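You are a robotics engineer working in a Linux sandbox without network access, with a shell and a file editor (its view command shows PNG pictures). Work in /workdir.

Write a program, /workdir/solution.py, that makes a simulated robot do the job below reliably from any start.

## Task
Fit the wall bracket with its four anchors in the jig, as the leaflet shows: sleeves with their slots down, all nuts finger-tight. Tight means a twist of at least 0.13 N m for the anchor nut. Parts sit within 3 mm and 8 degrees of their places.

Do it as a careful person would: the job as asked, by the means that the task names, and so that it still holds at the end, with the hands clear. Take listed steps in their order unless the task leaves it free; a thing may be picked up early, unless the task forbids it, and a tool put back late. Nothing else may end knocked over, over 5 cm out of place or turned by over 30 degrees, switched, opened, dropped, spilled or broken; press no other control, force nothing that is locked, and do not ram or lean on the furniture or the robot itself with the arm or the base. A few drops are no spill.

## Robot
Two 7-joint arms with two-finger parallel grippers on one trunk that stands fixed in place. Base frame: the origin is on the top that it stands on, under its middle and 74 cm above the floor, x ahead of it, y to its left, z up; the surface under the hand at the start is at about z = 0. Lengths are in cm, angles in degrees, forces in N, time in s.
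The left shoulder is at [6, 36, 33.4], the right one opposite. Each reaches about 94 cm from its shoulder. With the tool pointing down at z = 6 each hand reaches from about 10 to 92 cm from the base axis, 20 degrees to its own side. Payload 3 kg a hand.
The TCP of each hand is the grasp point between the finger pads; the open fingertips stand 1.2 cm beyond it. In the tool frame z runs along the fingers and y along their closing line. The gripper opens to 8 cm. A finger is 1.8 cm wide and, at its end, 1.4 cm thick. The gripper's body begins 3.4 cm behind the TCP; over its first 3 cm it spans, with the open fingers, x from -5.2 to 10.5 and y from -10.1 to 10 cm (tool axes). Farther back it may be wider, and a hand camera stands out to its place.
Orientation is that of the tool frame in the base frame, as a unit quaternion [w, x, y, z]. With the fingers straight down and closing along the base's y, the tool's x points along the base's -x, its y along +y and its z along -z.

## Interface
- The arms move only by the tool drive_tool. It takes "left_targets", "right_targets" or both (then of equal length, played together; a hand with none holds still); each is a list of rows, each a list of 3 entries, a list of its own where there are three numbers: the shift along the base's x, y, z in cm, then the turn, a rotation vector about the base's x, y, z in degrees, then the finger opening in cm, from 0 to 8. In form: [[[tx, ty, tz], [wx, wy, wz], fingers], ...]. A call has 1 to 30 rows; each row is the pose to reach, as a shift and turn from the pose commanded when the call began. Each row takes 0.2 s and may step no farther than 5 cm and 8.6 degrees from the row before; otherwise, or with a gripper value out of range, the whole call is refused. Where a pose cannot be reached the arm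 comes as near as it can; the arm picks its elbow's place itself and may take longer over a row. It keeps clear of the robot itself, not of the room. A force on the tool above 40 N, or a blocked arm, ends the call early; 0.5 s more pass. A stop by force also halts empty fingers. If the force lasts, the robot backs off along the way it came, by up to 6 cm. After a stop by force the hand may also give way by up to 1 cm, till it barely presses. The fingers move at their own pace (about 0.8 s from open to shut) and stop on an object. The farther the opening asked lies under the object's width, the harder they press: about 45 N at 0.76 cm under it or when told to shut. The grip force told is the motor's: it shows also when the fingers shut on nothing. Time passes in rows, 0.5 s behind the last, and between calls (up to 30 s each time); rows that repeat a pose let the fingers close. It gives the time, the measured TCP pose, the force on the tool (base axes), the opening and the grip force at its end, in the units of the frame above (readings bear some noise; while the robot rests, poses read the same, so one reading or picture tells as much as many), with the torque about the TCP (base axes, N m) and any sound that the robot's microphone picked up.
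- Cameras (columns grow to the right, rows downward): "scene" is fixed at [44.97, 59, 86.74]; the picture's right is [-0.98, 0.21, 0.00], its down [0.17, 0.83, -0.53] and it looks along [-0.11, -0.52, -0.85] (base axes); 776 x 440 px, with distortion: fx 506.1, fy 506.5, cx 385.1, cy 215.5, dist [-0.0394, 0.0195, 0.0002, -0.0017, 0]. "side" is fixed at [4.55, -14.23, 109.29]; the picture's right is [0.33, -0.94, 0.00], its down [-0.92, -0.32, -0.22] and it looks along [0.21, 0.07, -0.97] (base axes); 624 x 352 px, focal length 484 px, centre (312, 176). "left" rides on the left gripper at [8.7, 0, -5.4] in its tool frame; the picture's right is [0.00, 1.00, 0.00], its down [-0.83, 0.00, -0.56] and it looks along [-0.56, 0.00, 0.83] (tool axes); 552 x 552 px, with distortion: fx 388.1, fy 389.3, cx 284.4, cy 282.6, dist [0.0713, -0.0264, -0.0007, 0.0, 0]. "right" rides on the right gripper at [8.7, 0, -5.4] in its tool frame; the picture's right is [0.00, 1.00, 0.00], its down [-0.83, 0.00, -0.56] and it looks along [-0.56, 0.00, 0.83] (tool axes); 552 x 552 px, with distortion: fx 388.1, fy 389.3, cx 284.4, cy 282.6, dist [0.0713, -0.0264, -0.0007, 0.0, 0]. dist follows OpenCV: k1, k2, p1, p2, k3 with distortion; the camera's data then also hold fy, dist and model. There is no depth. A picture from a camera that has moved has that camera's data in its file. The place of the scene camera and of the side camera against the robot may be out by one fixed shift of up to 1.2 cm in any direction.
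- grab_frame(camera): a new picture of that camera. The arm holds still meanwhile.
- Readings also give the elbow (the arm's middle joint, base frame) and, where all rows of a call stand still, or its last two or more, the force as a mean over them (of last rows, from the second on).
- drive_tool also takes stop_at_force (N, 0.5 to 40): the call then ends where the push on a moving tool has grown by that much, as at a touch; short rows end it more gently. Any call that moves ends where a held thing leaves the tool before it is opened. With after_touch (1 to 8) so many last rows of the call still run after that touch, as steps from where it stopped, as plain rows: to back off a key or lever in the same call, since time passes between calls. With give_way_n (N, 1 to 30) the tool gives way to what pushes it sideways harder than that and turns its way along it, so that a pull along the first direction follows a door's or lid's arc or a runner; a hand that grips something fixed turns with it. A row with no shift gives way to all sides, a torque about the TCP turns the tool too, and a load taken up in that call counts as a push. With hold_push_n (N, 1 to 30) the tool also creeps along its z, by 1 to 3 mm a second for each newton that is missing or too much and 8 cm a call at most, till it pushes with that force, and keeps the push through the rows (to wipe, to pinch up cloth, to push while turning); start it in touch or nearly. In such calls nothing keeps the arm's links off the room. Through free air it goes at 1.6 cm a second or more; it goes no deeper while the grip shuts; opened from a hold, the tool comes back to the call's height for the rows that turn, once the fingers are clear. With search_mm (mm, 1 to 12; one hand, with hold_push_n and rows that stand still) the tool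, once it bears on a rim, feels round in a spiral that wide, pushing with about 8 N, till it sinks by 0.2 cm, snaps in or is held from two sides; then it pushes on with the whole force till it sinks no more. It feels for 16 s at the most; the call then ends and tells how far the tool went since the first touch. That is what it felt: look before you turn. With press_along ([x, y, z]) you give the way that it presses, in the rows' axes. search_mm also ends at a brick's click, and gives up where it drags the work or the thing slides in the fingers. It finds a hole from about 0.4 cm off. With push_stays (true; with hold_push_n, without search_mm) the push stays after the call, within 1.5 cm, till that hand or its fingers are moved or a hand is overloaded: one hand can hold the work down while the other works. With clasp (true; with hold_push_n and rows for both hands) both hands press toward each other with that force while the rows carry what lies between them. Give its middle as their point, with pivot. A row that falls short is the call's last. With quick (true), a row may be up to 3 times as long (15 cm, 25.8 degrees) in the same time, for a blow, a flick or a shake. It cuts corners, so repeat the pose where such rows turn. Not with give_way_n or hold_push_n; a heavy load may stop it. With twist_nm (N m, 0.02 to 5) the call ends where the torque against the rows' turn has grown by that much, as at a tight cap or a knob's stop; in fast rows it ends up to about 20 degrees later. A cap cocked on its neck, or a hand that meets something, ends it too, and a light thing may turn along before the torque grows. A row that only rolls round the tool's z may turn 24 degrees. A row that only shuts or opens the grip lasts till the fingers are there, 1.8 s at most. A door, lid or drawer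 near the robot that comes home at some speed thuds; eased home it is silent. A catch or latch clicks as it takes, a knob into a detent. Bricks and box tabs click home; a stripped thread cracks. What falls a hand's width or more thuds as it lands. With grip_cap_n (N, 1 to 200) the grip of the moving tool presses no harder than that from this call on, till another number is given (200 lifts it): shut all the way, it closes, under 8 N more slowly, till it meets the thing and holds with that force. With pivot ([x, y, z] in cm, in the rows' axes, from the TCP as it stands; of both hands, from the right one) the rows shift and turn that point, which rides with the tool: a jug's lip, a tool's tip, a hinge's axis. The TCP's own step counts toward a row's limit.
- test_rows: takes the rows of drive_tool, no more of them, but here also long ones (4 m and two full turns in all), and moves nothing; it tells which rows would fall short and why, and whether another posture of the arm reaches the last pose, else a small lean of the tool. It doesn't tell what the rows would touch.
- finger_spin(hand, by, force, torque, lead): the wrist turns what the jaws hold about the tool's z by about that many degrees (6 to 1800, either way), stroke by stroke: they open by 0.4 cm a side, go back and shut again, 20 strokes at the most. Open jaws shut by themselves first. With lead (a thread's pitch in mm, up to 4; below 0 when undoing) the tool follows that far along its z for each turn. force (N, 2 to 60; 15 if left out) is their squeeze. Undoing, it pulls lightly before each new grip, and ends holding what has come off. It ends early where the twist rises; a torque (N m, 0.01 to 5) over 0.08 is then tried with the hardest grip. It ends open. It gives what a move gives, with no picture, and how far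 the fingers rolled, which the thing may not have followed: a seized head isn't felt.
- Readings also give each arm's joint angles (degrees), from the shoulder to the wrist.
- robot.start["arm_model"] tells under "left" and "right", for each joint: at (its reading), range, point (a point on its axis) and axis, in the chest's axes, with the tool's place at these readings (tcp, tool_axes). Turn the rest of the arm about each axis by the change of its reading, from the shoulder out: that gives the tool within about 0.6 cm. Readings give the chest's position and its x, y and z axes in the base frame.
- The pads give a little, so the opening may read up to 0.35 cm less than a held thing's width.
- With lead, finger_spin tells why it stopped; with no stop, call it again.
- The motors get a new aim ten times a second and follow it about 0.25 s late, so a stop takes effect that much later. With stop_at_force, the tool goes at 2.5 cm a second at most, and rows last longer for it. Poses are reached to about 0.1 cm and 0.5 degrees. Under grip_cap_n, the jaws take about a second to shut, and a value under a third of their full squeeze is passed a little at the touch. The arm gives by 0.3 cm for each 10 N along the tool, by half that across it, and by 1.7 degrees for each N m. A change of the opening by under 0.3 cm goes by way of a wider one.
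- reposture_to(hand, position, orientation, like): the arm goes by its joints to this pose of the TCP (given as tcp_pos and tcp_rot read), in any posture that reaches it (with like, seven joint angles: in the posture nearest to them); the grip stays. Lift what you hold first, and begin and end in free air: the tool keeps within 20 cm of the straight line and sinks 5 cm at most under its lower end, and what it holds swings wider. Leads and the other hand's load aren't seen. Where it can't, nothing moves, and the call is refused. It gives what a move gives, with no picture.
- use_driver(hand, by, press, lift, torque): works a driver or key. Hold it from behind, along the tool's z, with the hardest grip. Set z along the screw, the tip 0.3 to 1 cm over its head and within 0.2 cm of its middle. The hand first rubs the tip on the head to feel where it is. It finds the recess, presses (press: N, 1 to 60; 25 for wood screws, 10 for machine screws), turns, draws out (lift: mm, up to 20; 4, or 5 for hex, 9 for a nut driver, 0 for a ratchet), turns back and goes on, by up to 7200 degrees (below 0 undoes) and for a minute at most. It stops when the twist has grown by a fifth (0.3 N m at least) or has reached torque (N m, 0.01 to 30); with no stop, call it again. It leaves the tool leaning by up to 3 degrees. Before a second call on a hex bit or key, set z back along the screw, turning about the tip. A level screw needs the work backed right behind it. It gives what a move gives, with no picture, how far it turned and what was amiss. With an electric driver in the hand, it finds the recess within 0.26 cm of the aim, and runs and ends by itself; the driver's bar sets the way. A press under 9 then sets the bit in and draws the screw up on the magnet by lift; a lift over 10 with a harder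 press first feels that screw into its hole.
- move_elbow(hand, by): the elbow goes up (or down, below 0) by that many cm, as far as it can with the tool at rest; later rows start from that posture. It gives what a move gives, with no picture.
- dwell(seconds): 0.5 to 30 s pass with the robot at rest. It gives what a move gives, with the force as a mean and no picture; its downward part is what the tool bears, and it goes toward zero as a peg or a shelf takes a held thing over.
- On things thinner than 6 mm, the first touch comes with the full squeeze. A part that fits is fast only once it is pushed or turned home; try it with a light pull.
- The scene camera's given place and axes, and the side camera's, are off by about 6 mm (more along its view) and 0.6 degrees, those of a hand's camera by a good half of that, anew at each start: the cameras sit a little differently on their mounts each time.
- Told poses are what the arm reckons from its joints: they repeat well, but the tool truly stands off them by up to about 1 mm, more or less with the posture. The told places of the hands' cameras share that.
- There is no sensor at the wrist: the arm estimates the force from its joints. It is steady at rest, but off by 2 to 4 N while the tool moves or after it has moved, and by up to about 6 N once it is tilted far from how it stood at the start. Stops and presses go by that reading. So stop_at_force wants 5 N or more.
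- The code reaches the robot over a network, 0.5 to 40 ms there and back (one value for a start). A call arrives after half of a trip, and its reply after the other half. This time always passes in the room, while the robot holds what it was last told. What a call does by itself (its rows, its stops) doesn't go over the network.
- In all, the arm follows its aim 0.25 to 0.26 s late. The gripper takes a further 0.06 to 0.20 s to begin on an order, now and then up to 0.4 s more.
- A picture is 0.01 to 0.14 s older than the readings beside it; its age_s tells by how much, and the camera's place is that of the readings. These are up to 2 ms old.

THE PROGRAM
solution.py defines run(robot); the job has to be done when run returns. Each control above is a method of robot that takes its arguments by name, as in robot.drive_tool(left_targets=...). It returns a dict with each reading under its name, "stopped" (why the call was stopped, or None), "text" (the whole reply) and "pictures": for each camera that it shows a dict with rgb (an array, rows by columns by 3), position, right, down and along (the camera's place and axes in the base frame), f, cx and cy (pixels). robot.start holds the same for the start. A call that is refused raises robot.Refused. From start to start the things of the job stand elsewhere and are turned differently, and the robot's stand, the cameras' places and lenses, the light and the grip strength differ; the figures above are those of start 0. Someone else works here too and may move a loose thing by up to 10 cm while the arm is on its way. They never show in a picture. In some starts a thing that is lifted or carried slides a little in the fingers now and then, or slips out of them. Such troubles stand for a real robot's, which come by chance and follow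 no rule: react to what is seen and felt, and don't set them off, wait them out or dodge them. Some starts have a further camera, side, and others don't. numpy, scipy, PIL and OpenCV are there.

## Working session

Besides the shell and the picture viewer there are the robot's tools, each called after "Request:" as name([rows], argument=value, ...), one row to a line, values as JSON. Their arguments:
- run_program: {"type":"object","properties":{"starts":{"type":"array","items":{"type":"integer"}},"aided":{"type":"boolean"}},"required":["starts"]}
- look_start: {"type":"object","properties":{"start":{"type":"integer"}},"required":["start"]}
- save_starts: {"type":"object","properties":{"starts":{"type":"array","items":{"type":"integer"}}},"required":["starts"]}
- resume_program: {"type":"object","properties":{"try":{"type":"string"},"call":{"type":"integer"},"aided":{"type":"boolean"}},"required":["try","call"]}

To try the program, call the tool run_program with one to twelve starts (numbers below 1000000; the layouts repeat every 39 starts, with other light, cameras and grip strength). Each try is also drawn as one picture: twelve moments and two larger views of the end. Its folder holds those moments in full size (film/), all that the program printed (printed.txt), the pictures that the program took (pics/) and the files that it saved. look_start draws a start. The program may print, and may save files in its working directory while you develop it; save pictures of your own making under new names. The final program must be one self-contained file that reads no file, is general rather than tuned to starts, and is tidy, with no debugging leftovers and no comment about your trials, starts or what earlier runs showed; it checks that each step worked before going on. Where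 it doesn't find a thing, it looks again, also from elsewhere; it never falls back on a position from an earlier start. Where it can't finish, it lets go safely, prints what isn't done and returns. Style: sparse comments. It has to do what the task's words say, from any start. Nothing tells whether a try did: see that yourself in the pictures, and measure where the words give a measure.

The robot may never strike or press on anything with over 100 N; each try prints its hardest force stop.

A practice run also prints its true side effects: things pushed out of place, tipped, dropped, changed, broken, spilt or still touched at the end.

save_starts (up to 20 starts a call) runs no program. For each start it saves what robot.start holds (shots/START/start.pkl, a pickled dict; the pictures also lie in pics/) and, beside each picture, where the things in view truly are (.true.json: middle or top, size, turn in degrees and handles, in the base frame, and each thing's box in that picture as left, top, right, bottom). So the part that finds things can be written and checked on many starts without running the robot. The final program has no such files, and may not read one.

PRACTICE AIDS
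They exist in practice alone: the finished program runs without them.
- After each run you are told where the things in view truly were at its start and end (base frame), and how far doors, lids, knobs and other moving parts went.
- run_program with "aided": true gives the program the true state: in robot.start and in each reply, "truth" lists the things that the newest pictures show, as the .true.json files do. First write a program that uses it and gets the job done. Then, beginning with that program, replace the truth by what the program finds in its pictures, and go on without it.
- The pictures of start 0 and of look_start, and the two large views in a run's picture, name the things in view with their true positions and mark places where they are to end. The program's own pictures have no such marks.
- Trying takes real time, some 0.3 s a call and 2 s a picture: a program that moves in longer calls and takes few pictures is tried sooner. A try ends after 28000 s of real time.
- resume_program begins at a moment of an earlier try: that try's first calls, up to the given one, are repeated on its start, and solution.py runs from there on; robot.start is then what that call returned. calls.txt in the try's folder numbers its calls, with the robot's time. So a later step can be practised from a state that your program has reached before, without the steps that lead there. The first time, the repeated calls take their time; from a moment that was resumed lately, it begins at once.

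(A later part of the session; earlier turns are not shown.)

```bash
cd /workdir/dev; cat base0.py; cat e7.py; cat sheet.py; cat truth.py; ls ../runs
```

```text
import time, pickle
import numpy as np
from scipy.spatial.transform import Rotation as Rot

_log = open('log.txt', 'w')
def print(*a): _log.write(' '.join(map(str, a)) + '\n'); _log.flush()
DOWN = np.diag([-1.0, 1.0, -1.0])
def rz(d): return Rot.from_euler('z', d, degrees=True).as_matrix()
def ry(d): return Rot.from_euler('y', d, degrees=True).as_matrix()
def rx(d): return Rot.from_euler('x', d, degrees=True).as_matrix()
def ori(yaw, pitch=0, roll=0): return rz(yaw) @ ry(pitch) @ rx(roll) @ DOWN
def qmat(q): return Rot.from_quat([q[1], q[2], q[3], q[0]]).as_matrix()

class Bot:
    def __init__(s, robot):
        s.r = robot; s.last = robot.start; s.n = 0
        s.cmd = {h: list(s.pose(h)) + [s.last[h + '_finger_gap']] for h in ('left', 'right')}
    def pose(s, h): return np.array(s.last[h + '_tcp_pos'], float), qmat(s.last[h + '_tcp_rot'])
    def call(s, name, **kw):
        t = time.time(); r = getattr(s.r, name)(**kw); s.dt = time.time() - t
        if 'left_tcp_pos' in r: s.last = r
        x = [l for l in r['text'].split('\n') if not l.startswith(('left_', 'right_', 'chest', 'clock', 'left joints', 'right joints'))]
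        if x and x != ['taken']: print('   >>', name, x)
        return r
    def rows(s, h, p, R, g, step=4.0, turn=7.5, n=None):
        p0, R0, g0 = s.cmd[h]
        d = np.array(p, float) - p0; w = Rot.from_matrix(R @ R0.T).as_rotvec(degrees=True)
        n = n or max(1, int(np.ceil(max(np.linalg.norm(d) / step, np.linalg.norm(w) / turn))))
        return [[list(d * k / n), list(w * k / n), float(g)] for k in range(1, n + 1)]
    def go(s, h, p=None, R=None, g=None, step=4.0, n=None, hold=0, quiet=False, **kw):
        p = s.cmd[h][0] if p is None else np.array(p, float); R = s.cmd[h][1] if R is None else R; g = s.cmd[h][2] if g is None else g
        rows = s.rows(h, p, R, g, step, n=n); rows += [rows[-1]] * hold
        if len(rows) > 30:
            p0, R0, _ = s.cmd[h]
            s.go(h, (p + p0) / 2, Rot.from_rotvec(Rot.from_matrix(R @ R0.T).as_rotvec() / 2).as_matrix() @ R0, g, step)
            return s.go(h, p, R, g, step, hold=hold, **kw)
        r = s.call('drive_tool', **{h + '_targets': rows}, **kw)
        pm, Rm = s.pose(h)
        e = pm - p; ea = Rot.from_matrix(Rm @ R.T).as_rotvec(degrees=True)
        if r['stopped'] or np.linalg.norm(e) > 0.2 or kw.get('hold_push_n'): s.cmd[h] = [pm, Rm, g]
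        else: s.cmd[h] = [p, R, g]
        if not quiet: print(f"go {h} {np.round(p,2)} g{g} err {np.round(e,2)} {np.round(ea,2)} F {r[h+'_ft_force']} gap {r[h+'_finger_gap']} {r[h+'_grasp_force']} t {r['clock']} dt {s.dt:.1f}")
        return r
    def snap(s, cam, tag=''):
        r = s.call('grab_frame', camera=cam)
        pic = dict(r['pictures'][cam]); s.n += 1
        if cam in ('left', 'right'): pic['tcp'] = s.pose(cam)
        pic['truth'] = r.get('truth'); pic['clock'] = s.last['clock']; pic['gap'] = s.last.get(cam + '_finger_gap')
        pickle.dump(pic, open(f'snap_{s.n:03d}_{cam}{tag}.pkl', 'wb'))
        print('snap', s.n, cam, tag, f'dt {s.dt:.1f}')
        return pic
    def look(s, h, target, dist, yaw=0, pitch=34.3, tag=''):
        R = ori(yaw, pitch)
        cam = np.array(target, float) - dist * (R @ np.array([-0.5636, 0, 0.826]))
        s.go(h, cam - R @ np.array([8.7, 0, -5.4]), R, hold=2)
        return s.snap(h, tag)
def run(robot):
    b = Bot(robot); S = robot.start
    for h in HANDS: b.cmd[h][2] = 8.0
    K = {h: Kinematics(S['arm_model'][h], np.array(S['chest position']), np.array(S['chest axes'])) for h in HANDS}
    M = {h: Mount() for h in HANDS}
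    rng = np.random.default_rng(int(abs(S['left_tcp_pos'][0] * 1000 + S['right_tcp_pos'][1] * 77777)))
    def ik(h, p, R):
        s = 1 if h == 'right' else -1
        az = heading(np.array(p) - K[h].base) * s
        seeds = [[az, 0, 0, 130, 0, 55, j7] for j7 in (-150, -45, 60)]
        q, ok = K[h].solve(np.tile(p, (3, 1)), np.tile(R, (3, 1, 1)), seeds, 30)
        i = np.argmin(np.where(ok, abs(q[:, 2]) + abs(q[:, 4]), 1e9)); return q[i]
    def repo(h, p, R):
        q = ik(h, p, R); x, y, z, w = Rotation.from_matrix(R).as_quat(); t0 = b.last['clock']
        try: r = b.call('reposture_to', hand=h, position=list(map(float, p)), orientation=[w, x, y, z], like=list(q))
        except robot.Refused as e: print('refused', p, e); return False
        b.cmd[h][:2] = b.pose(h)
        print('repo', h, np.round(q), r[h + '_joint angles'], 'err', np.round(b.pose(h)[0] - p, 2), np.round(rotvec(b.pose(h)[1] @ R.T), 2), 'T %.1f dt %.1f' % (r['clock'] - t0, b.dt))
        return True
    def view(h, tag):
        p = b.snap(h, tag); return View(p, p['tcp'][0], p['gap'], M[h])
    def over(h, x, y, z, pitch):
        R = ori(0, pitch); return repo(h, np.array([x, y, z], float) - R @ CAMERA_AT, R)
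    for h in HANDS: b.go(h, at_height(b.pose(h)[0], 38))
    park = {'left': ([31, 61, 42], ori(45)), 'right': ([31, -61, 42], ori(-45))}
    repo('right', *park['right'])
    over('left', 38, 4, 48, 34.3); jig, sc = find_jig(view('left', '_first')); print('jig', jig, sc)
    for h in HANDS:
        az = heading(jig[:3] - K[h].base); s = 1 if h == 'left' else -1
        for dy, pitch, z, back in ((-90, 0, 19, 0), (-20, 0, 19, 0), (50, 0, 19, 0), (110, 0, 19, 0), (170, 0, 19, 0), (0, 35, 18, 1), (90, 30, 24, 1), (0, -15, 16, -2)):
            yaw = az + s * dy; R = ori(yaw, pitch)
            if repo(h, at_height(jig, z) + back * 6 * (rz(yaw) @ EX), R): view(h, '_cal')
        Y = [y for y in jig[1] + np.arange(-48, 49, 16) if y * s > -1 + (h == 'right') * 2 * 1e-9 + (h == 'right') * 2][::s]
        for x, pitch, ys in ((41, 27, Y), (24, 34.3, Y[::-1])):
            for y in ys:
                if over(h, x, y, 40, pitch): view(h, '_survey')
        repo(h, *park[h])
    br = [t for t in S['truth'] if 'bracket' in t['name']]
    if br and abs(br[0]['centre'][1] + 8.4) < .2 and jig[1] > 15:
        h = 'right'; repo(h, [45, -8, 36], ori(0))
        for tag, cam, yaw, pitch in (('a', [45, 22, 41], 90, 112), ('b', [30, 14, 30], 120, 130)):
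            R = ori(yaw, pitch)
            if repo('left', np.array(cam, float) - R @ CAMERA_AT, R):
                for y in (0, 90, -90, -170):
                    repo(h, [45, -8, 36], ori(y)); p = b.snap('left', '_hand'); pickle.dump(b.pose(h), open(f'other_{b.n:03d}.pkl', 'wb'))
        repo('left', *park['left'])
        repo(h, [40, -30, 25], ori(0)); b.go(h, g=2.4)
        for pitch, roll in ((0, 0), (20, 0), (35, 0), (45, 0), (55, 0), (65, 0), (75, 0), (-15, 0), (-25, 0), (-35, 0), (-45, 0), (0, 20), (0, 35), (60, 15), (60, -15), (-35, 25), (-35, -25)):
            R = ori(0, pitch, roll); a = R @ np.array([[x, y, z] for x, y, z in itertools.product((-5.2, 10.5), (-3, 3), (-3.4,))] + [[x, y, -3.4] for x in (-3.2, 3.2) for y in (-10, 10)] + [[x, y, 1.2] for x in (-.9, .9) for y in (-2.6, 2.6)]).T
            z = -a[2].min(); b.go(h, [40, -30, 16], R, quiet=True); b.go(h, [40, -30, z + 1.2], hold=2, quiet=True)
            r = b.go(h, [40, -30, z - 4], step=.25, stop_at_force=6, quiet=True)
            print('touch', pitch, roll, 'model %.2f' % z, b.pose(h)[0], r[h + '_ft_force'], r[h + '_wrist_torque'], r['stopped'] and r['stopped'][:40])
            b.go(h, [40, -30, 16], quiet=True)
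        return
    hard = [(16.9, 35.1), (16, 41), (15, 43), (19, 36), (15, 26), (18, 33), (19.2, 37.9), (15.6, 45.9)]
    out = []; t0 = time.time(); h = 'left'; repo(h, [40, 36, 25], ori(0, 40))
    while time.time() - t0 < 100:
        p = np.r_[hard[rng.integers(len(hard))], rng.choice([5.3, 5.8, 7, 10])]
        yaw = heading(p - K[h].base) + rng.uniform(-45, 45); pitch = rng.uniform(40, 85); R = ori(yaw, pitch)
        p = p - rng.choice([0, .6]) * R[:, 2]
        q, ok = K[h].solve(p[None], R[None], [-yaw, 20, 0, 150, 0, 60, 0], 30, 0)
        if not ok.any(): continue
        p0, R0 = b.pose(h); m = p - 8 * R[:, 2]
        try: r = robot.test_rows(**{h + '_targets': [[list(a - p0), list(rotvec(R @ R0.T)), 3.0] for a in (m, p)]})
        except robot.Refused as e: print('refused', e); continue
        out.append((h, p, yaw, pitch, r['text']))
    pickle.dump((out, 0), open('reach.pkl', 'wb'))
import sys,cv2,numpy as np,glob,pickle
def sheet(ims,out,cols=3,scale=1.0,labels=None):
    h=max(i.shape[0] for i in ims); w=max(i.shape[1] for i in ims)
    L=[]
    for k,i in enumerate(ims):
        c=np.zeros((h,w,3),np.uint8); c[:i.shape[0],:i.shape[1]]=i if i.ndim==3 else i[...,None]
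        c=cv2.resize(c,None,fx=scale,fy=scale,interpolation=cv2.INTER_CUBIC if scale>1 else cv2.INTER_AREA)
        if labels: cv2.putText(c,str(labels[k]),(3,14),0,0.5,(255,255,0),1)
        L.append(c)
    while len(L)%cols: L.append(L[0]*0)
    cv2.imwrite(out,np.vstack([np.hstack(L[i:i+cols]) for i in range(0,len(L),cols)])[:,:,::-1])
def rd(f): return pickle.load(open(f,'rb'))['rgb'] if f.endswith('pkl') else cv2.imread(f)[:,:,::-1]
if __name__=='__main__':
    fs=sys.argv[4:]
    sheet([rd(f) for f in fs],sys.argv[1],int(sys.argv[2]),float(sys.argv[3]),[f.split('/')[-1] for f in fs])
import json,glob,numpy as np
def truth(s):
    out=[]
    for f in glob.glob(f'/workdir/shots/{s}/pics/*.true.json'):
        for t in json.load(open(f))['things']:
            if not any(o['name']==t['name'] and o['centre']==t['centre'] for o in out): out.append(t)
    return out
if __name__=='__main__':
  keys=set()
  for s in range(40):
    T=truth(s)
    print('==',s)
    for n in sorted(set(t['name'] for t in T)):
        L=[t for t in T if t['name']==n]
        for t in L: keys|=set(t)
        print('  ',n[-6:],len(L),' '.join(f"({t['centre'][0]:.0f},{t['centre'][1]:.0f},{t['centre'][2]:.1f}|{t['yaw']:.0f}"+(f" T{t['tilt']}" if t['tilt'] else '')+')' for t in (L if n not in('anchor bolt','anchor washer') else [L[0],L[-1]])))
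  print(keys)
003_start0
004_start15
004_start17
004_start3
005_start0
006_start117
006_start39
006_start78
007_start39
008_start42
008_start43
008_start49
008_start53
008_start58
008_start59
008_start63
008_start68
008_start69
008_start71
008_start75
008_start80
009_start110
009_start111
009_start114
009_start115
009_start81
009_start82
009_start88
009_start92
009_start97
009_start98
```

```bash
cd /workdir/dev; python truth.py | cut -c1-260
```

```text
== 0
   r bolt 4 (20,22,5.9|-107) (15,8,5.9|-78)
   or nut 3 (21,-20,1.7|46) (20,-7,0.5|48) (37,-18,0.5|-33)
   washer 4 (28,-18,2.1|-89) (29,-32,2.1|-89)
   sleeve 4 (48,3,3.0|60) (32,41,3.0|-63) (20,31,3.0|-80) (47,23,3.0|69)
   racket 1 (43,-36,2.3|-47)
== 1
   r bolt 4 (26,44,5.9|-107) (21,30,5.9|-78)
   or nut 3 (18,22,0.5|147) (13,14,0.5|64) (46,-14,0.5|-77)
   washer 4 (27,-11,2.1|-72) (32,-25,2.1|-72)
   sleeve 4 (45,37,4.2|142) (44,13,3.0|141) (26,5,4.2|-67) (31,23,3.0|-148)
   racket 1 (44,-3,2.3|97)
== 2
   r bolt 4 (18,23,5.9|-96) (16,8,5.9|-67)
   or nut 3 (20,-14,0.5|-160) (32,5,1.7|-3) (33,0,1.7|168)
   washer 4 (30,-21,2.1|-92) (30,-36,2.1|-92)
   sleeve 4 (29,10,3.0|-85) (23,38,3.0|61) (32,-6,4.2|-48) (38,9,3.0|-51)
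   racket 1 (40,-22,2.3|-94)
== 3
   r bolt 4 (20,49,5.9|-78) (22,34,5.9|-49)
   or nut 3 (31,6,0.8|165 T18) (23,-20,0.5|-166) (22,9,0.5|-77)
   washer 4 (16,8,2.1|-86) (17,-7,2.1|-86)
   sleeve 4 (48,26,3.0|11) (18,25,3.0|-108) (35,49,3.0|-57) (48,13,3.0|118)
   racket 1 (43,-8,2.3|-77)
== 4
   r bolt 4 (25,48,5.9|-93) (23,33,5.9|-64)
   or nut 3 (41,29,0.5|24) (19,-21,0.5|164) (37,-14,0.5|-42)
   washer 4 (17,6,2.1|-54) (25,-6,2.1|-54)
   sleeve 4 (45,54,3.0|91) (36,31,0.8|-73 T90) (16,46,3.0|138) (40,35,3.0|41)
   racket 1 (47,-12,2.3|97)
== 5
   r bolt 4 (17,50,5.9|-70) (21,36,5.9|-41)
   or nut 3 (21,15,0.5|-110) (52,4,0.5|136) (34,6,0.5|-104 T180)
   washer 4 (28,1,2.1|-90) (28,-14,2.1|-90)
   sleeve 4 (32,60,3.0|-53) (42,55,3.0|102) (23,10,3.0|68) (19,27,3.0|-58)
   racket 1 (41,-15,2.3|175)
== 6
   r bolt 4 (23,43,5.9|-80) (25,28,5.9|-51)
   or nut 3 (34,-13,0.5|83) (41,-8,0.5|-75) (40,-17,0.5|-114)
   washer 4 (13,-8,2.1|-59) (21,-20,2.1|-59)
   sleeve 4 (42,13,3.0|155) (40,50,3.0|-72) (38,43,4.2|-143) (23,4,3.0|-101)
   racket 1 (50,-20,2.3|82)
== 7
   r bolt 4 (22,37,5.9|-80) (24,22,5.9|-51)
   or nut 3 (28,2,1.7|26) (16,4,0.5|-113) (4,-14,0.5|-8)
   washer 4 (25,-14,2.1|-69) (30,-28,2.1|-69)
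   sleeve 4 (38,31,3.0|-151) (14,24,3.0|27) (26,16,3.0|116) (40,15,3.0|177)
   racket 1 (43,-29,2.3|-177)
== 8
   r bolt 4 (24,49,5.9|-75) (27,34,5.9|-46)
   or nut 3 (16,-22,0.5|-104) (33,3,0.5|-10) (14,22,0.5|172)
   washer 4 (20,3,2.1|-76) (24,-11,2.1|-76)
   sleeve 4 (40,35,3.0|146) (45,38,3.0|27) (43,51,3.0|-40) (16,41,3.0|146)
   racket 1 (44,-1,2.3|-93)
== 9
   r bolt 4 (28,38,5.9|-122) (19,26,5.9|-93)
   or nut 3 (47,10,0.5|27) (7,-21,0.5|-1) (46,-21,0.5|85)
   washer 4 (29,-10,2.1|-93) (28,-25,2.1|-93)
   sleeve 4 (41,27,3.0|119) (24,4,3.0|25) (30,8,4.2|154) (39,45,3.0|-34)
   racket 1 (44,-5,2.3|-89)
== 10
   r bolt 4 (19,26,5.9|-121) (10,14,5.9|-92)
   or nut 3 (44,-24,0.5|156) (31,5,1.7|-41) (54,-20,0.5|81)
   washer 4 (22,-7,2.1|-104) (19,-22,2.1|-104)
   sleeve 4 (37,42,0.8|82 T90) (29,13,4.2|171) (41,32,3.0|-124) (33,11,4.2|0)
   racket 1 (42,-8,2.3|-178)
== 11
   r bolt 4 (21,49,5.9|-80) (23,34,5.9|-51)
   or nut 3 (22,12,0.5|-58) (47,27,0.5|-88) (38,-19,0.5|-28)
   washer 4 (29,-1,2.1|-82) (31,-16,2.1|-82)
   sleeve 4 (15,26,3.0|-68) (34,21,4.2|-133) (49,33,3.0|-70) (22,18,3.0|-147)
   racket 1 (43,-8,2.3|-176)
== 12
   r bolt 4 (12,21,5.9|-78) (14,6,5.9|-49)
   or nut 3 (24,-18,0.5|-54) (33,-18,0.5|-79) (28,-11,1.7|-126)
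   washer 4 (26,-30,2.1|-88) (27,-45,2.1|-88)
   sleeve 4 (33,31,3.0|-8) (34,8,3.0|82) (16,-0,3.0|-69) (40,-9,3.0|-150)
   racket 1 (36,-35,2.3|-94)
== 13
   r bolt 4 (24,37,5.9|-115) (16,24,5.9|-86)
   or nut 3 (28,-35,0.5|33) (39,-7,0.5|138) (19,9,0.5|42)
   washer 4 (33,-9,2.1|-92) (33,-24,2.1|-92)
   sleeve 4 (38,18,3.0|-18) (24,12,3.0|161) (41,8,3.0|-148) (40,28,3.0|32)
   racket 1 (47,-24,2.3|121)
== 14
   r bolt 4 (25,53,5.9|-78) (27,38,5.9|-49)
   or nut 3 (25,26,1.0|85 T90) (15,16,0.5|-39) (21,17,0.5|-56)
   washer 4 (21,-2,2.1|-79) (23,-17,2.1|-79)
   sleeve 4 (17,47,3.0|60) (22,29,3.0|173) (18,56,3.0|169) (40,18,3.0|-116)
   racket 1 (41,-3,2.3|-156)
== 15
   r bolt 4 (28,48,5.9|-94) (26,34,5.9|-65)
   or nut 3 (17,6,0.5|-83) (26,22,1.7|-153) (34,21,1.7|40)
   washer 4 (29,-1,2.1|-88) (30,-16,2.1|-88)
   sleeve 4 (18,52,3.0|-72) (15,43,3.0|64) (42,55,3.0|-112) (27,60,3.0|-32)
   racket 1 (42,-7,2.3|-167)
== 16
   r bolt 4 (19,48,5.9|-69) (24,33,5.9|-40)
   or nut 3 (17,14,0.5|-102) (29,-19,0.5|93) (32,21,1.7|121)
   washer 4 (16,6,2.1|-78) (20,-9,2.1|-78)
   sleeve 4 (42,42,3.0|-82) (23,24,3.0|-163) (24,17,3.0|154) (20,23,3.0|26)
   racket 1 (41,3,2.3|-3)
== 17
   r bolt 4 (24,40,5.9|-102) (20,26,5.9|-73)
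   or nut 3 (17,13,0.5|116) (40,6,0.5|110) (14,1,0.5|-150)
   washer 4 (29,-10,2.1|-90) (29,-25,2.1|-90)
   sleeve 4 (44,13,3.0|10) (30,50,3.0|39) (24,12,3.0|-43) (36,-6,3.0|-18)
   racket 1 (39,-21,2.3|-101)
== 18
   r bolt 4 (20,46,5.9|-66) (25,32,5.9|-37)
   or nut 3 (19,11,0.5|151) (35,16,1.7|105) (29,20,1.7|-109)
   washer 4 (31,-4,2.1|-88) (32,-19,2.1|-88)
   sleeve 4 (43,26,3.0|138) (43,52,3.0|-152) (19,53,3.0|-94) (37,11,4.2|-68)
   racket 1 (43,-3,2.3|84)
== 19
   r bolt 4 (20,21,5.9|-118) (12,8,5.9|-89)
   or nut 3 (33,-15,1.7|148) (22,-10,0.5|123) (17,-13,0.5|-153)
   washer 4 (23,-32,2.1|-86) (24,-47,2.1|-86)
   sleeve 4 (32,-7,4.2|56) (26,0,3.0|-127) (20,-4,3.0|6) (17,-4,3.0|45)
   racket 1 (42,-43,2.3|-65)
== 20
   r bolt 4 (23,38,5.9|-113) (17,25,5.9|-84)
   or nut 3 (36,-20,0.5|-3) (21,10,0.5|-132) (38,-9,0.5|121)
   washer 4 (21,-12,2.1|-82) (23,-27,2.1|-82)
   sleeve 4 (41,40,3.0|-122) (42,22,0.8|101 T90) (30,48,3.0|133) (22,4,3.0|-65)
   racket 1 (54,-21,2.3|-27)
== 21
   r bolt 4 (20,25,5.9|-115) (12,12,5.9|-86)
   or nut 3 (48,-3,0.5|-138) (17,1,0.5|-171) (34,-1,1.7|-121)
   washer 4 (23,-16,2.1|-74) (27,-30,2.1|-74)
   sleeve 4 (28,6,4.2|-56) (31,-5,4.2|114) (41,15,3.0|26) (46,9,3.0|87)
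   racket 1 (42,-34,2.3|117)
== 22
   r bolt 4 (21,48,5.9|-92) (20,33,5.9|-63)
   or nut 3 (7,20,0.5|162) (38,12,0.5|171) (28,-26,0.5|26)
   washer 4 (21,-2,2.1|-107) (16,-16,2.1|-107)
   sleeve 4 (39,55,3.0|138) (28,58,3.0|144) (42,25,3.0|88) (14,15,3.0|-4)
   racket 1 (40,-16,2.3|-143)
== 23
   r bolt 4 (27,39,5.9|-122) (18,27,5.9|-93)
   or nut 3 (15,2,0.5|-36) (39,-18,0.5|152) (18,11,0.5|145)
   washer 4 (29,-11,2.1|-90) (30,-26,2.1|-90)
   sleeve 4 (45,14,3.0|-47) (42,7,3.0|-11) (27,19,3.0|41) (33,15,4.2|109)
   racket 1 (42,-6,2.3|-179)
== 24
   r bolt 4 (26,52,5.9|-82) (27,37,5.9|-53)
   or nut 3 (45,13,0.5|-35) (24,2,0.5|118) (39,2,0.5|40)
   washer 4 (31,-5,2.1|-95) (29,-20,2.1|-95)
   sleeve 4 (20,56,3.0|-98) (19,38,3.0|-35) (43,30,3.0|-112) (39,45,4.2|113)
   racket 1 (56,-12,2.3|-144)
== 25
   r bolt 4 (29,46,5.9|-90) (27,31,5.9|-61)
   or nut 3 (41,26,0.5|-156) (45,6,0.5|86) (28,-12,0.5|152)
   washer 4 (17,8,2.1|-88) (18,-7,2.1|-88)
   sleeve 4 (21,40,3.0|-4) (43,11,3.0|-19) (21,17,3.0|-22) (35,51,3.0|-23)
   racket 1 (43,-7,2.3|-88)
== 26
   r bolt 4 (22,35,5.9|-113) (16,22,5.9|-84)
   or nut 3 (15,-19,0.5|-8) (38,10,1.7|-68) (26,11,1.7|-175)
   washer 4 (32,-10,2.1|-88) (33,-24,2.1|-88)
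   sleeve 4 (21,16,3.0|-134) (29,37,0.8|-98 T90) (39,46,3.0|96) (34,16,4.2|99)
   racket 1 (44,-26,2.3|86)
== 27
   r bolt 4 (18,21,5.9|-86) (18,6,5.9|-57)
   or nut 3 (42,0,0.5|79) (24,-22,0.5|-180) (28,-45,0.5|117)
   washer 4 (35,-24,2.1|-92) (34,-38,2.1|-92)
   sleeve 4 (26,4,4.2|-83) (23,14,3.0|-16) (42,28,3.0|-20) (40,34,3.0|106)
   racket 1 (47,-32,2.3|113)
== 28
   r bolt 4 (25,51,5.9|-82) (26,36,5.9|-53)
   or nut 3 (33,-1,0.5|5) (45,22,0.5|33) (16,24,0.5|101)
   washer 4 (24,2,2.1|-114) (18,-12,2.1|-114)
   sleeve 4 (48,28,3.0|-9) (48,15,3.0|-16) (19,36,3.0|62) (18,33,3.0|33)
   racket 1 (43,-16,2.3|-88)
== 29
   r bolt 4 (23,53,5.9|-78) (25,38,5.9|-49)
   or nut 3 (50,-4,0.5|120) (8,-18,0.5|-16) (30,-23,0.5|-37)
   washer 4 (28,2,2.1|-99) (26,-13,2.1|-99)
   sleeve 4 (32,25,4.2|171) (31,38,3.0|60) (42,18,3.0|-73) (17,35,3.0|72)
   racket 1 (42,-16,2.3|80)
== 30
   r bolt 4 (15,14,5.9|-92) (14,-1,5.9|-63)
   or nut 3 (45,-42,0.5|91) (16,-25,0.5|120) (40,-40,0.5|31)
   washer 4 (23,-32,2.1|-84) (25,-47,2.1|-84)
   sleeve 4 (34,1,3.0|-161) (30,-14,4.2|-114) (31,8,3.0|-105) (47,7,3.0|33)
   racket 1 (42,-26,2.3|4)
== 31
   r bolt 4 (21,40,5.9|-88) (20,25,5.9|-59)
   or nut 3 (44,10,0.5|-71) (12,-12,0.5|1) (30,9,1.7|150)
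   washer 4 (30,-9,2.1|-86) (31,-24,2.1|-86)
   sleeve 4 (30,32,3.0|49) (22,14,3.0|-80) (46,38,3.0|-114) (15,24,3.0|132)
   racket 1 (40,-12,2.3|93)
== 32
   r bolt 4 (21,42,5.9|-70) (26,27,5.9|-41)
   or nut 3 (20,8,0.5|-53) (2,-11,0.5|-78) (35,-32,0.5|72)
   washer 4 (28,-9,2.1|-77) (31,-24,2.1|-77)
   sleeve 4 (45,41,0.8|-66 T90) (46,27,3.0|128) (23,49,3.0|57) (33,7,4.2|117)
   racket 1 (44,-17,2.3|-1)
== 33
   r bolt 4 (17,15,5.9|-101) (13,1,5.9|-72)
   or nut 3 (40,-52,0.5|115) (18,-9,0.5|-51) (22,-16,0.5|140)
   washer 4 (29,-30,2.1|-88) (29,-45,2.1|-88)
   sleeve 4 (48,3,3.0|27) (33,-8,4.2|66) (44,25,3.0|-163) (39,14,0.8|88 T90)
   racket 1 (42,-27,2.3|176)
== 34
   r bolt 4 (11,22,5.9|-77) (13,7,5.9|-48)
   or nut 3 (36,10,0.5|-170) (47,-4,0.5|-137) (32,1,1.7|114)
   washer 4 (28,-21,2.1|-89) (29,-36,2.1|-89)
   sleeve 4 (30,38,3.0|157) (36,22,4.2|1) (42,2,3.0|-118) (23,11,3.0|-5)
   racket 1 (39,-33,2.3|85)
== 35
   r bolt 4 (25,51,5.9|-92) (24,36,5.9|-63)
   or nut 3 (21,13,0.5|162) (38,2,0.5|-110) (9,-11,0.5|91)
   washer 4 (30,-3,2.1|-89) (30,-18,2.1|-89)
   sleeve 4 (16,48,3.0|-126) (25,18,3.0|113) (32,10,4.2|-131) (42,40,3.0|-137)
   racket 1 (47,-12,2.3|49)
== 36
   r bolt 4 (13,21,5.9|-51) (21,9,5.9|-22)
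   or nut 3 (30,-2,1.0|95 T90) (31,-12,1.7|-93) (19,-5,0.5|-61)
   washer 4 (24,-32,2.1|-73) (28,-46,2.1|-73)
   sleeve 4 (22,-0,3.0|104) (36,9,0.8|89 T90) (42,27,3.0|-163) (28,-20,4.2|103)
   racket 1 (42,-32,2.3|-13)
== 37
   r bolt 4 (25,30,5.9|-117) (17,18,5.9|-88)
   or nut 3 (30,0,1.7|101) (35,-32,0.5|-62) (18,-16,0.5|128)
   washer 4 (29,-20,2.1|-90) (29,-35,2.1|-90)
   sleeve 4 (28,39,3.0|-171) (39,39,0.8|-171 T90) (48,-5,3.0|-99) (27,-13,3.0|87)
   racket 1 (51,-30,2.3|164)
== 38
   r bolt 4 (28,52,5.9|-91) (26,37,5.9|-62)
   or nut 3 (17,23,0.5|88) (17,4,0.5|139) (24,-25,0.5|-153)
   washer 4 (28,2,2.1|-91) (28,-12,2.1|-91)
   sleeve 4 (20,31,3.0|88) (44,38,3.0|149) (42,12,3.0|161) (19,35,3.0|-103)
   racket 1 (41,-17,2.3|-73)
== 39
   r bolt 4 (20,22,5.9|-107) (15,8,5.9|-78)
   or nut 3 (21,-20,1.7|46) (20,-7,0.5|48) (37,-18,0.5|-33)
   washer 4 (28,-18,2.1|-89) (29,-32,2.1|-89)
   sleeve 4 (48,3,3.0|60) (32,41,3.0|-63) (20,31,3.0|-80) (47,23,3.0|69)
   racket 1 (43,-36,2.3|-47)
{'size', 'tilt', 'box', 'yaw', 'centre', 'name', 'foot_top_z'}
```

View /workdir/start0/pics/000_scene.png

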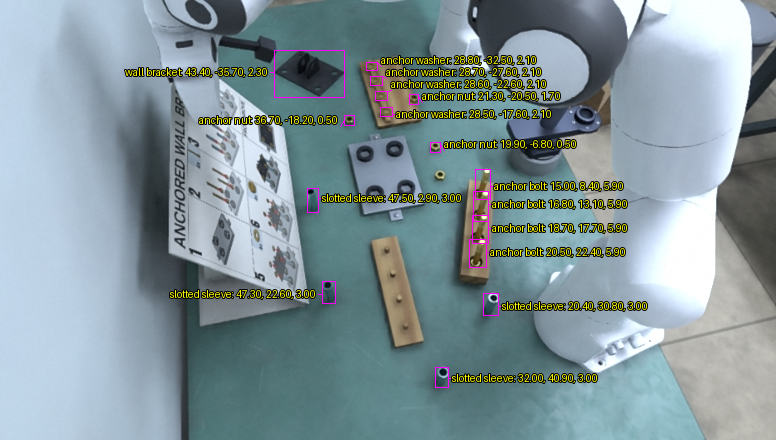

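```bash
cd /workdir/dev; cat e4.py e5.py; ls ../runs/007_start39 | head -50; tail -40 ../runs/007_start39/log.txt | cut -c1-250; tail -30 ../runs/007_start39/calls.txt | cut -c1-200
```

```text
J = np.array([32.02, -2.05]); S = [J + [a * 3.2, b * 5.2] for a, b in ((-1, -1), (1, -1), (-1, 1), (1, 1))]
def tr(b, name, near):
    T = [t for t in b.last.get('truth', []) if name in t['name'] and np.hypot(*(np.array(t['centre'][:2]) - near[:2])) < 2.5]
    print('   TRUTH', [(t['centre'], t['yaw'], t['tilt'], t['foot_top_z']) for t in T])
def pick(b, h, p, yaw, pitch=0, g=4, up=20, shut=0, pics=True, **kw):
    R = ori(yaw, pitch); p = np.array(p, float)
    b.go(h, [p[0], p[1], up], R, g, quiet=True)
    b.go(h, p + [0, 0, 3.5], hold=1, quiet=True); pics and b.snap(h, '_pre')
    b.go(h, p, stop_at_force=10)
    b.go(h, g=shut, **kw); pics and b.snap(h, '_grip')
    b.go(h, [p[0], p[1], up], hold=1); b.snap(h, '_held')
def put(b, h, xy, z0, z1, yaw, pitch=0, g=3.2, up=20, name='', search=True):
    R = ori(yaw, pitch)
    b.go(h, [*xy, up], R, quiet=True)
    b.go(h, [*xy, z0 + 0.5], hold=2); b.snap(h, '_over')
    r = b.go(h, [*xy, z1 - 0.5], step=0.5, stop_at_force=7)
    print('   reached', b.pose(h)[0], 'want', z1)
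    if b.pose(h)[0][2] > z1 + 0.3 and search:
        b.snap(h, '_stuck'); tr(b, name, xy)
        r = b.call('drive_tool', **{h + '_targets': [[[0, 0, 0], [0, 0, 0], b.cmd[h][2]]] * 3}, hold_push_n=10, search_mm=4, press_along=[0, 0, -1])
        b.cmd[h][:2] = b.pose(h)
        print('   reached', b.pose(h)[0], 'want', z1)
    b.snap(h, '_in'); tr(b, name, xy)
    b.go(h, g=g); b.go(h, [*xy, max(z1 + 4, 13)], hold=1); b.snap(h, '_out'); tr(b, name, xy)
    b.go(h, [*xy, up], quiet=True)

def run(robot):
    b = Bot(robot)
    b.go('left', [35, 50, 35], ori(0)); b.go('right', [30, -10, 28])
    for k, (p, yw) in enumerate([((15, 8.4), -78), ((16.8, 13.1), -123), ((18.7, 17.7), -90), ((20.5, 22.4), -107)]):
        print('== bolt', k)
        pick(b, 'right', [*p, 9.8], 20, up=21, pics=False)
        put(b, 'right', S[k], 10.8, 9.8, 20 + (30 - yw + 30) % 60 - 30, up=21, name='bolt')
    b.go('right', [30, -40, 30], ori(0))
    for k, (p, yw, pitch) in enumerate([((47.5, 2.9), 0, -10), ((47.3, 22.6), 0, 0), ((32, 40.9), 10, 20), ((20.4, 30.8), -20, 35)]):
        print('== sleeve', k)
        pick(b, 'left', [*p, 5.2], yw, pitch, up=19, pics=False)
        put(b, 'left', S[k], 15.8, 8.1 if k < 2 else 10.5, 0 if k < 2 else 20, pitch, up=19, name='sleeve', g=2.8)
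    b.go('left', [35, 50, 35], ori(0))
    h = 'right'
    print('== bracket')
    pick(b, h, [43.4, -35.7, 3.4], 43, g=6.5, up=17)
    put(b, h, J, 14, 12.2, -0.15, up=17, name='bracket', g=6.5)
    b.look(h, [32, -2, 9], 20, 0, 20)
    for k, p in enumerate([(28.5, -17.6), (28.6, -22.6), (28.7, -27.6), (28.8, -32.5)]):
        print('== washer', k)
        pick(b, h, [*p, 2.55 if k < 2 else 2.75], 90, g=4, up=16, grip_cap_n=[200, 15, 200, 15][k])
        put(b, h, S[k] + [[0, 0], [.1, 0], [0, .15], [0, 0]][k], 11.2, 10.35, 90, up=16, name='washer', g=3.4)
    b.look(h, [32, -2, 9], 20, 0, 20)
    for k, (p, yw) in enumerate([((21.3, -20.5, 1.7), 46), ((19.9, -6.8, .5), 48), ((36.7, -18.2, .5), -33)]):
        print('== nut', k)
        pick(b, h, [p[0], p[1], p[2] + .75], (yw + 90 + 30) % 60 - 30, g=4, up=17, grip_cap_n=200)
        xy = S[k] + [[0, 0], [.12, 0], [0, 0]][k]
        b.go(h, [*xy, 17], ori(0)); b.go(h, [*xy, 12.4], hold=2); b.snap(h, '_over')
        b.go(h, [*xy, 11], step=.3, stop_at_force=6); b.snap(h, '_touch'); tr(b, 'nut', xy)
        for i in range(4):
            r = b.call('finger_spin', hand=h, by=[720, 1800, 1800, 1800][i] if k != 1 else 1800, lead=1.75, **({'torque': .2} if k else {}))
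            print('spin', r['clock'], b.pose(h)[0], r[h + '_finger_gap'], r[h + '_ft_force'], r[h + '_wrist_torque'], r[h + '_joint angles'], b.dt)
            b.snap(h, '_spun'); tr(b, 'nut', xy)
            if i and 'twist' in r['text']: break
        b.cmd[h] = list(b.pose(h)) + [r[h + '_finger_gap']]
        b.go(h, g=3.4); b.go(h, [*xy, 17])
    b.look(h, [32, -2, 9], 20, 0, 20)
J = np.array([32.02, -2.05]); S = [J + [a * 3.2, b * 5.2] for a, b in ((-1, -1), (1, -1), (-1, 1), (1, 1))]
def tr(b, name, near):
    T = [t for t in b.last.get('truth', []) if name in t['name'] and np.hypot(*(np.array(t['centre'][:2]) - near[:2])) < 2.5]
    print('   TRUTH', [(t['centre'], t['yaw'], t['tilt'], t['foot_top_z']) for t in T])
def pick(b, h, p, yaw, pitch=0, g=4, up=20, shut=0, pics=True, **kw):
    R = ori(yaw, pitch); p = np.array(p, float)
    b.go(h, [p[0], p[1], up], R, g, quiet=True)
    b.go(h, p + [0, 0, 3.5], hold=1, quiet=True); pics and b.snap(h, '_pre')
    b.go(h, p, stop_at_force=10)
    b.go(h, g=shut, **kw); pics and b.snap(h, '_grip')
    b.go(h, [p[0], p[1], up], hold=1); b.snap(h, '_held')
def put(b, h, xy, z0, z1, yaw, pitch=0, g=3.2, up=20, name='', search=True):
    R = ori(yaw, pitch)
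    b.go(h, [*xy, up], R, quiet=True)
    b.go(h, [*xy, z0 + 0.5], hold=2); b.snap(h, '_over')
    r = b.go(h, [*xy, z1 - 0.5], step=0.5, stop_at_force=7)
    print('   reached', b.pose(h)[0], 'want', z1)
    if b.pose(h)[0][2] > z1 + 0.3 and search:
        b.snap(h, '_stuck'); tr(b, name, xy)
        r = b.call('drive_tool', **{h + '_targets': [[[0, 0, 0], [0, 0, 0], b.cmd[h][2]]] * 3}, hold_push_n=10, search_mm=4, press_along=[0, 0, -1])
        b.cmd[h][:2] = b.pose(h)
        print('   reached', b.pose(h)[0], 'want', z1)
    b.snap(h, '_in'); tr(b, name, xy)
    b.go(h, g=g); b.go(h, [*xy, max(z1 + 4, 13)], hold=1); b.snap(h, '_out'); tr(b, name, xy)
    b.go(h, [*xy, up], quiet=True)


def run(robot):
    b = Bot(robot); h = 'right'
    b.go(h, [35, -10, 19])
    for k, (p, yw) in enumerate([((19.9, -6.8, .5), 18), ((36.7, -18.2, .5), 57)]):
        print('== nut', k)
        pick(b, h, [p[0], p[1], p[2] + .75], yw, g=4, up=18, grip_cap_n=200)
        xy = S[k] + [[0, 0], [.12, 0], [0, 0]][k]
        b.go(h, [*xy, 18], ori(40)); b.go(h, [*xy, 12.4], hold=2); b.snap(h, '_over')
        b.go(h, [*xy, 11], step=.3, stop_at_force=6); b.snap(h, '_touch'); tr(b, 'nut', xy)
        for i in range(4):
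            r = b.call('finger_spin', hand=h, by=[360, 720, 1800, 1800][i] if k != 1 else 1800, lead=1.75, **({'torque': .2} if k else {}))
            print('spin', r['clock'], b.pose(h)[0], r[h + '_finger_gap'], r[h + '_ft_force'], r[h + '_wrist_torque'], r[h + '_joint angles'], b.dt)
            b.snap(h, '_spun'); tr(b, 'nut', xy)
        b.cmd[h] = list(b.pose(h)) + [r[h + '_finger_gap']]
        b.go(h, g=3.4); b.go(h, [*xy, 18])
    b.look(h, [32, -2, 9], 20, 0, 20)
calls.txt
film
film.png
log.txt
pics
printed.txt
snap_001_right_pre.pkl
snap_002_right_grip.pkl
snap_003_right_held.pkl
snap_004_right_over.pkl
snap_005_right_touch.pkl
snap_006_right_spun.pkl
snap_007_right_spun.pkl
snap_008_right_spun.pkl
snap_009_right_spun.pkl
snap_010_right_pre.pkl
snap_011_right_grip.pkl
snap_012_right_held.pkl
snap_013_right_over.pkl
snap_014_right_touch.pkl
snap_015_right_spun.pkl
snap_016_right_spun.pkl
snap_017_right_spun.pkl
snap_018_right_spun.pkl
snap_019_right.pkl
solution.py
   >> finger_spin ['fingers rolled: 42.0', 'strokes: 4', 'stopped: it turns too hard, or the strokes slip, at about 0.38 N m']
spin 428.9 [28.62 -7.23 10.86] 5.0 [0.5, -0.8, -2.8] [0.07, -0.07, 0.02] [0.1, -2.1, 52.9, 162.1, 4.1, 19.6, -59.4] 44.330662965774536
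snap 9 right _spun dt 1.5
   TRUTH [([28.7, -7.4, 10.0], 106.0, 1, [9.5, 10.6])]
go right [28.62 -7.23 10.86] g3.4 err [0. 0. 0.] [0. 0. 0.] F [0.8, -1.1, -3.0] gap 3.4 0.1 t 429.9 dt 0.5
go right [28.82 -7.25 18.  ] g3.4 err [0.04 0.   0.04] [ 0.16  0.03 -0.  ] F [1.1, 0.0, -0.7] gap 3.4 0.0 t 430.8 dt 0.5
== nut 1
snap 10 right _pre dt 1.0
go right [ 36.7  -18.2    1.25] g4 err [0.01 0.02 0.01] [0.3  0.16 0.23] F [0.7, -0.9, -1.1] gap 4.0 0.1 t 436.4 dt 0.9
go right [ 36.7  -18.2    1.25] g0 err [0.01 0.01 0.02] [0.3  0.16 0.23] F [0.3, -0.7, -1.7] gap 1.84 39.3 t 437.3 dt 0.6
snap 11 right _grip dt 1.0
go right [ 36.7 -18.2  18. ] g0 err [-0.03 -0.02 -0.01] [-0.01  0.26 -0.13] F [0.7, -0.6, -2.4] gap 1.84 39.5 t 439.2 dt 1.6
snap 12 right _held dt 1.1
go right [35.34 -7.25 18.  ] g0 err [-0.02  0.07  0.04] [0.32 0.12 0.35] F [0.4, -0.3, -0.9] gap 1.84 39.3 t 440.4 dt 1.0
go right [35.34 -7.25 12.4 ] g0 err [ 0.03 -0.03 -0.06] [0.32 0.12 0.39] F [0.2, -0.3, -0.5] gap 1.84 39.3 t 441.9 dt 1.2
snap 13 right _over dt 1.1
   >> drive_tool ["stopped in row 4 (right hand): the force on the tool changed by as much as was asked; the commanded pose now lies on the row's line, as far along as the tool got"]
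go right [35.34 -7.25 11.  ] g0 err [0.08 0.04 0.8 ] [0.36 0.01 0.39] F [-0.3, -1.1, -0.7] gap 1.84 38.9 t 443.3 dt 1.8
snap 14 right _touch dt 1.2
   TRUTH [([35.4, -7.3, 11.1], -50.0, 0, [10.5, 11.6])]
   >> finger_spin ['fingers rolled: 90.0', 'strokes: 2', 'stopped: the grip shut on nothing']
spin 463.9 [35.26 -7.24 11.54] 0.0 [0.6, -0.7, -0.5] [0.01, -0.12, 0.08] [-31.9, 11.4, 71.4, 153.5, -25.6, 24.9, -67.6] 18.194299697875977
snap 15 right _spun dt 1.4
   TRUTH []
   >> finger_spin ['fingers rolled: 0.0', 'strokes: 0', 'stopped: the jaws are shut, and hold nothing']
spin 466.0 [35.26 -7.24 11.54] 0.0 [0.9, -0.5, -0.7] [-0.01, -0.09, 0.1] [-31.9, 11.4, 71.4, 153.5, -25.6, 24.9, -67.6] 1.1202714443206787
snap 16 right _spun dt 1.0
   TRUTH []
   >> finger_spin ['fingers rolled: 0.0', 'strokes: 0', 'stopped: the jaws are shut, and hold nothing']
spin 468.1 [35.26 -7.24 11.54] 0.0 [0.5, -0.7, -0.6] [0.0, -0.09, 0.09] [-31.9, 11.4, 71.4, 153.5, -25.6, 24.9, -67.6] 0.9837839603424072
snap 17 right _spun dt 1.1
   TRUTH []
   >> finger_spin ['fingers rolled: 0.0', 'strokes: 0', 'stopped: the jaws are shut, and hold nothing']
spin 470.2 [35.26 -7.24 11.54] 0.0 [0.4, -0.9, -0.5] [0.0, -0.11, 0.08] [-31.9, 11.4, 71.4, 153.5, -25.6, 24.9, -67.6] 0.9692564010620117
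snap 18 right _spun dt 1.1
   TRUTH []
go right [35.26 -7.24 11.54] g3.4 err [0. 0. 0.] [0. 0. 0.] F [0.4, -0.5, -0.6] gap 3.4 0.1 t 471.4 dt 0.6
go right [35.34 -7.25 18.  ] g3.4 err [-0.06  0.02 -0.03] [-0.   0.  -0.1] F [-0.9, -1.1, -1.3] gap 3.4 0.0 t 472.5 dt 0.6
go right [33.39 -2.   20.33] g3.4 err [-0.04  0.03 -0.01] [-0.13  0.15 -0.09] F [0.1, -0.4, -1.2] gap 3.4 0.0 t 477.1 dt 2.3
snap 19 right  dt 1.1
199 383.2 s grab_frame
200 428.9 s finger_spin
201 428.9 s grab_frame
202 429.9 s drive_tool
203 430.8 s drive_tool
204 432.7 s drive_tool
205 434.4 s drive_tool
206 434.4 s grab_frame
207 436.4 s drive_tool
208 437.3 s drive_tool
209 437.3 s grab_frame
210 439.2 s drive_tool
211 439.3 s grab_frame
212 440.4 s drive_tool
213 441.9 s drive_tool
214 442.0 s grab_frame
215 443.3 s drive_tool
216 443.4 s grab_frame
217 463.9 s finger_spin
218 463.9 s grab_frame
219 466.0 s finger_spin
220 466.0 s grab_frame
221 468.1 s finger_spin
222 468.1 s grab_frame
223 470.2 s finger_spin
224 470.2 s grab_frame
225 471.4 s drive_tool
226 472.5 s drive_tool
227 477.1 s drive_tool
228 477.1 s grab_frame
```

```bash
cd /workdir/dev; ls ../runs/006_start39 | head -80; grep -n "" ../runs/006_start39/calls.txt | tail -60 | cut -c1-160; ls ../runs/009_start81
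```

```text
calls.txt
film
film.png
log.txt
pics
printed.txt
snap_001_right_held.pkl
snap_002_right_over.pkl
snap_003_right_in.pkl
snap_004_right_out.pkl
snap_005_right_held.pkl
snap_006_right_over.pkl
snap_007_right_in.pkl
snap_008_right_out.pkl
snap_009_right_held.pkl
snap_010_right_over.pkl
snap_011_right_in.pkl
snap_012_right_out.pkl
snap_013_right_held.pkl
snap_014_right_over.pkl
snap_015_right_in.pkl
snap_016_right_out.pkl
snap_017_left_held.pkl
snap_018_left_over.pkl
snap_019_left_in.pkl
snap_020_left_out.pkl
snap_021_left_held.pkl
snap_022_left_over.pkl
snap_023_left_in.pkl
snap_024_left_out.pkl
snap_025_left_held.pkl
snap_026_left_over.pkl
snap_027_left_in.pkl
snap_028_left_out.pkl
snap_029_left_held.pkl
snap_030_left_over.pkl
snap_031_left_stuck.pkl
snap_032_left_in.pkl
snap_033_left_out.pkl
snap_034_right_pre.pkl
snap_035_right_grip.pkl
snap_036_right_held.pkl
snap_037_right_over.pkl
snap_038_right_in.pkl
snap_039_right_out.pkl
snap_040_right.pkl
snap_041_right_pre.pkl
snap_042_right_grip.pkl
snap_043_right_held.pkl
snap_044_right_over.pkl
snap_045_right_in.pkl
snap_046_right_out.pkl
snap_047_right_pre.pkl
snap_048_right_grip.pkl
snap_049_right_held.pkl
snap_050_right_over.pkl
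snap_051_right_in.pkl
snap_052_right_out.pkl
snap_053_right_pre.pkl
snap_054_right_grip.pkl
snap_055_right_held.pkl
snap_056_right_over.pkl
snap_057_right_in.pkl
snap_058_right_out.pkl
snap_059_right_pre.pkl
snap_060_right_grip.pkl
snap_061_right_held.pkl
snap_062_right_over.pkl
snap_063_right_stuck.pkl
snap_064_right_in.pkl
snap_065_right_out.pkl
snap_066_right.pkl
snap_067_right_pre.pkl
snap_068_right_grip.pkl
snap_069_right_held.pkl
snap_070_right_over.pkl
snap_071_right_touch.pkl
snap_072_right_spun.pkl
snap_073_right_spun.pkl
snap_074_right_spun.pkl
229:229 287.7 s drive_tool
230:230 287.8 s grab_frame
231:231 289.8 s finger_spin
232:232 289.9 s grab_frame
233:233 291.9 s finger_spin
234:234 291.9 s grab_frame
235:235 294.0 s finger_spin
236:236 294.0 s grab_frame
237:237 296.1 s finger_spin
238:238 296.1 s grab_frame
239:239 297.2 s drive_tool
240:240 298.2 s drive_tool
241:241 299.3 s drive_tool
242:242 301.3 s drive_tool
243:243 301.4 s grab_frame
244:244 303.3 s drive_tool
245:245 304.5 s drive_tool
246:246 304.5 s grab_frame
247:247 306.1 s drive_tool
248:248 306.1 s grab_frame
249:249 307.4 s drive_tool
250:250 308.8 s drive_tool
251:251 308.8 s grab_frame
252:252 310.4 s drive_tool
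253:253 310.4 s grab_frame
254:254 330.6 s finger_spin
255:255 330.7 s grab_frame
256:256 332.7 s finger_spin
257:257 332.7 s grab_frame
258:258 334.8 s finger_spin
259:259 334.8 s grab_frame
260:260 336.9 s finger_spin
261:261 336.9 s grab_frame
262:262 338.1 s drive_tool
263:263 339.0 s drive_tool
264:264 341.8 s drive_tool
265:265 343.3 s drive_tool
266:266 343.3 s grab_frame
267:267 345.3 s drive_tool
268:268 346.4 s drive_tool
269:269 346.5 s grab_frame
270:270 348.1 s drive_tool
271:271 348.2 s grab_frame
272:272 349.9 s drive_tool
273:273 351.3 s drive_tool
274:274 351.3 s grab_frame
275:275 352.9 s drive_tool
276:276 352.9 s grab_frame
277:277 372.1 s finger_spin
278:278 372.2 s grab_frame
279:279 374.2 s finger_spin
280:280 374.3 s grab_frame
281:281 376.3 s finger_spin
282:282 376.4 s grab_frame
283:283 378.4 s finger_spin
284:284 378.4 s grab_frame
285:285 379.6 s drive_tool
286:286 380.7 s drive_tool
287:287 385.5 s drive_tool
288:288 385.5 s grab_frame
calls.txt
film
film.png
log.txt
other_031.pkl
other_032.pkl
other_033.pkl
other_034.pkl
other_035.pkl
other_036.pkl
other_037.pkl
other_038.pkl
pics
printed.txt
snap_001_left_first.pkl
snap_002_left_cal.pkl
snap_003_left_cal.pkl
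snap_004_left_cal.pkl
snap_005_left_cal.pkl
snap_006_left_cal.pkl
snap_007_left_cal.pkl
snap_008_left_cal.pkl
snap_009_left_survey.pkl
snap_010_left_survey.pkl
snap_011_left_survey.pkl
snap_012_left_survey.pkl
snap_013_left_survey.pkl
snap_014_left_survey.pkl
snap_015_left_survey.pkl
snap_016_left_survey.pkl
snap_017_left_survey.pkl
snap_018_left_survey.pkl
snap_019_right_cal.pkl
snap_020_right_cal.pkl
snap_021_right_cal.pkl
snap_022_right_cal.pkl
snap_023_right_cal.pkl
snap_024_right_cal.pkl
snap_025_right_cal.pkl
snap_026_right_cal.pkl
snap_027_right_survey.pkl
snap_028_right_survey.pkl
snap_029_right_survey.pkl
snap_030_right_survey.pkl
snap_031_left_hand.pkl
snap_032_left_hand.pkl
snap_033_left_hand.pkl
snap_034_left_hand.pkl
snap_035_left_hand.pkl
snap_036_left_hand.pkl
snap_037_left_hand.pkl
snap_038_left_hand.pkl
solution.py
```

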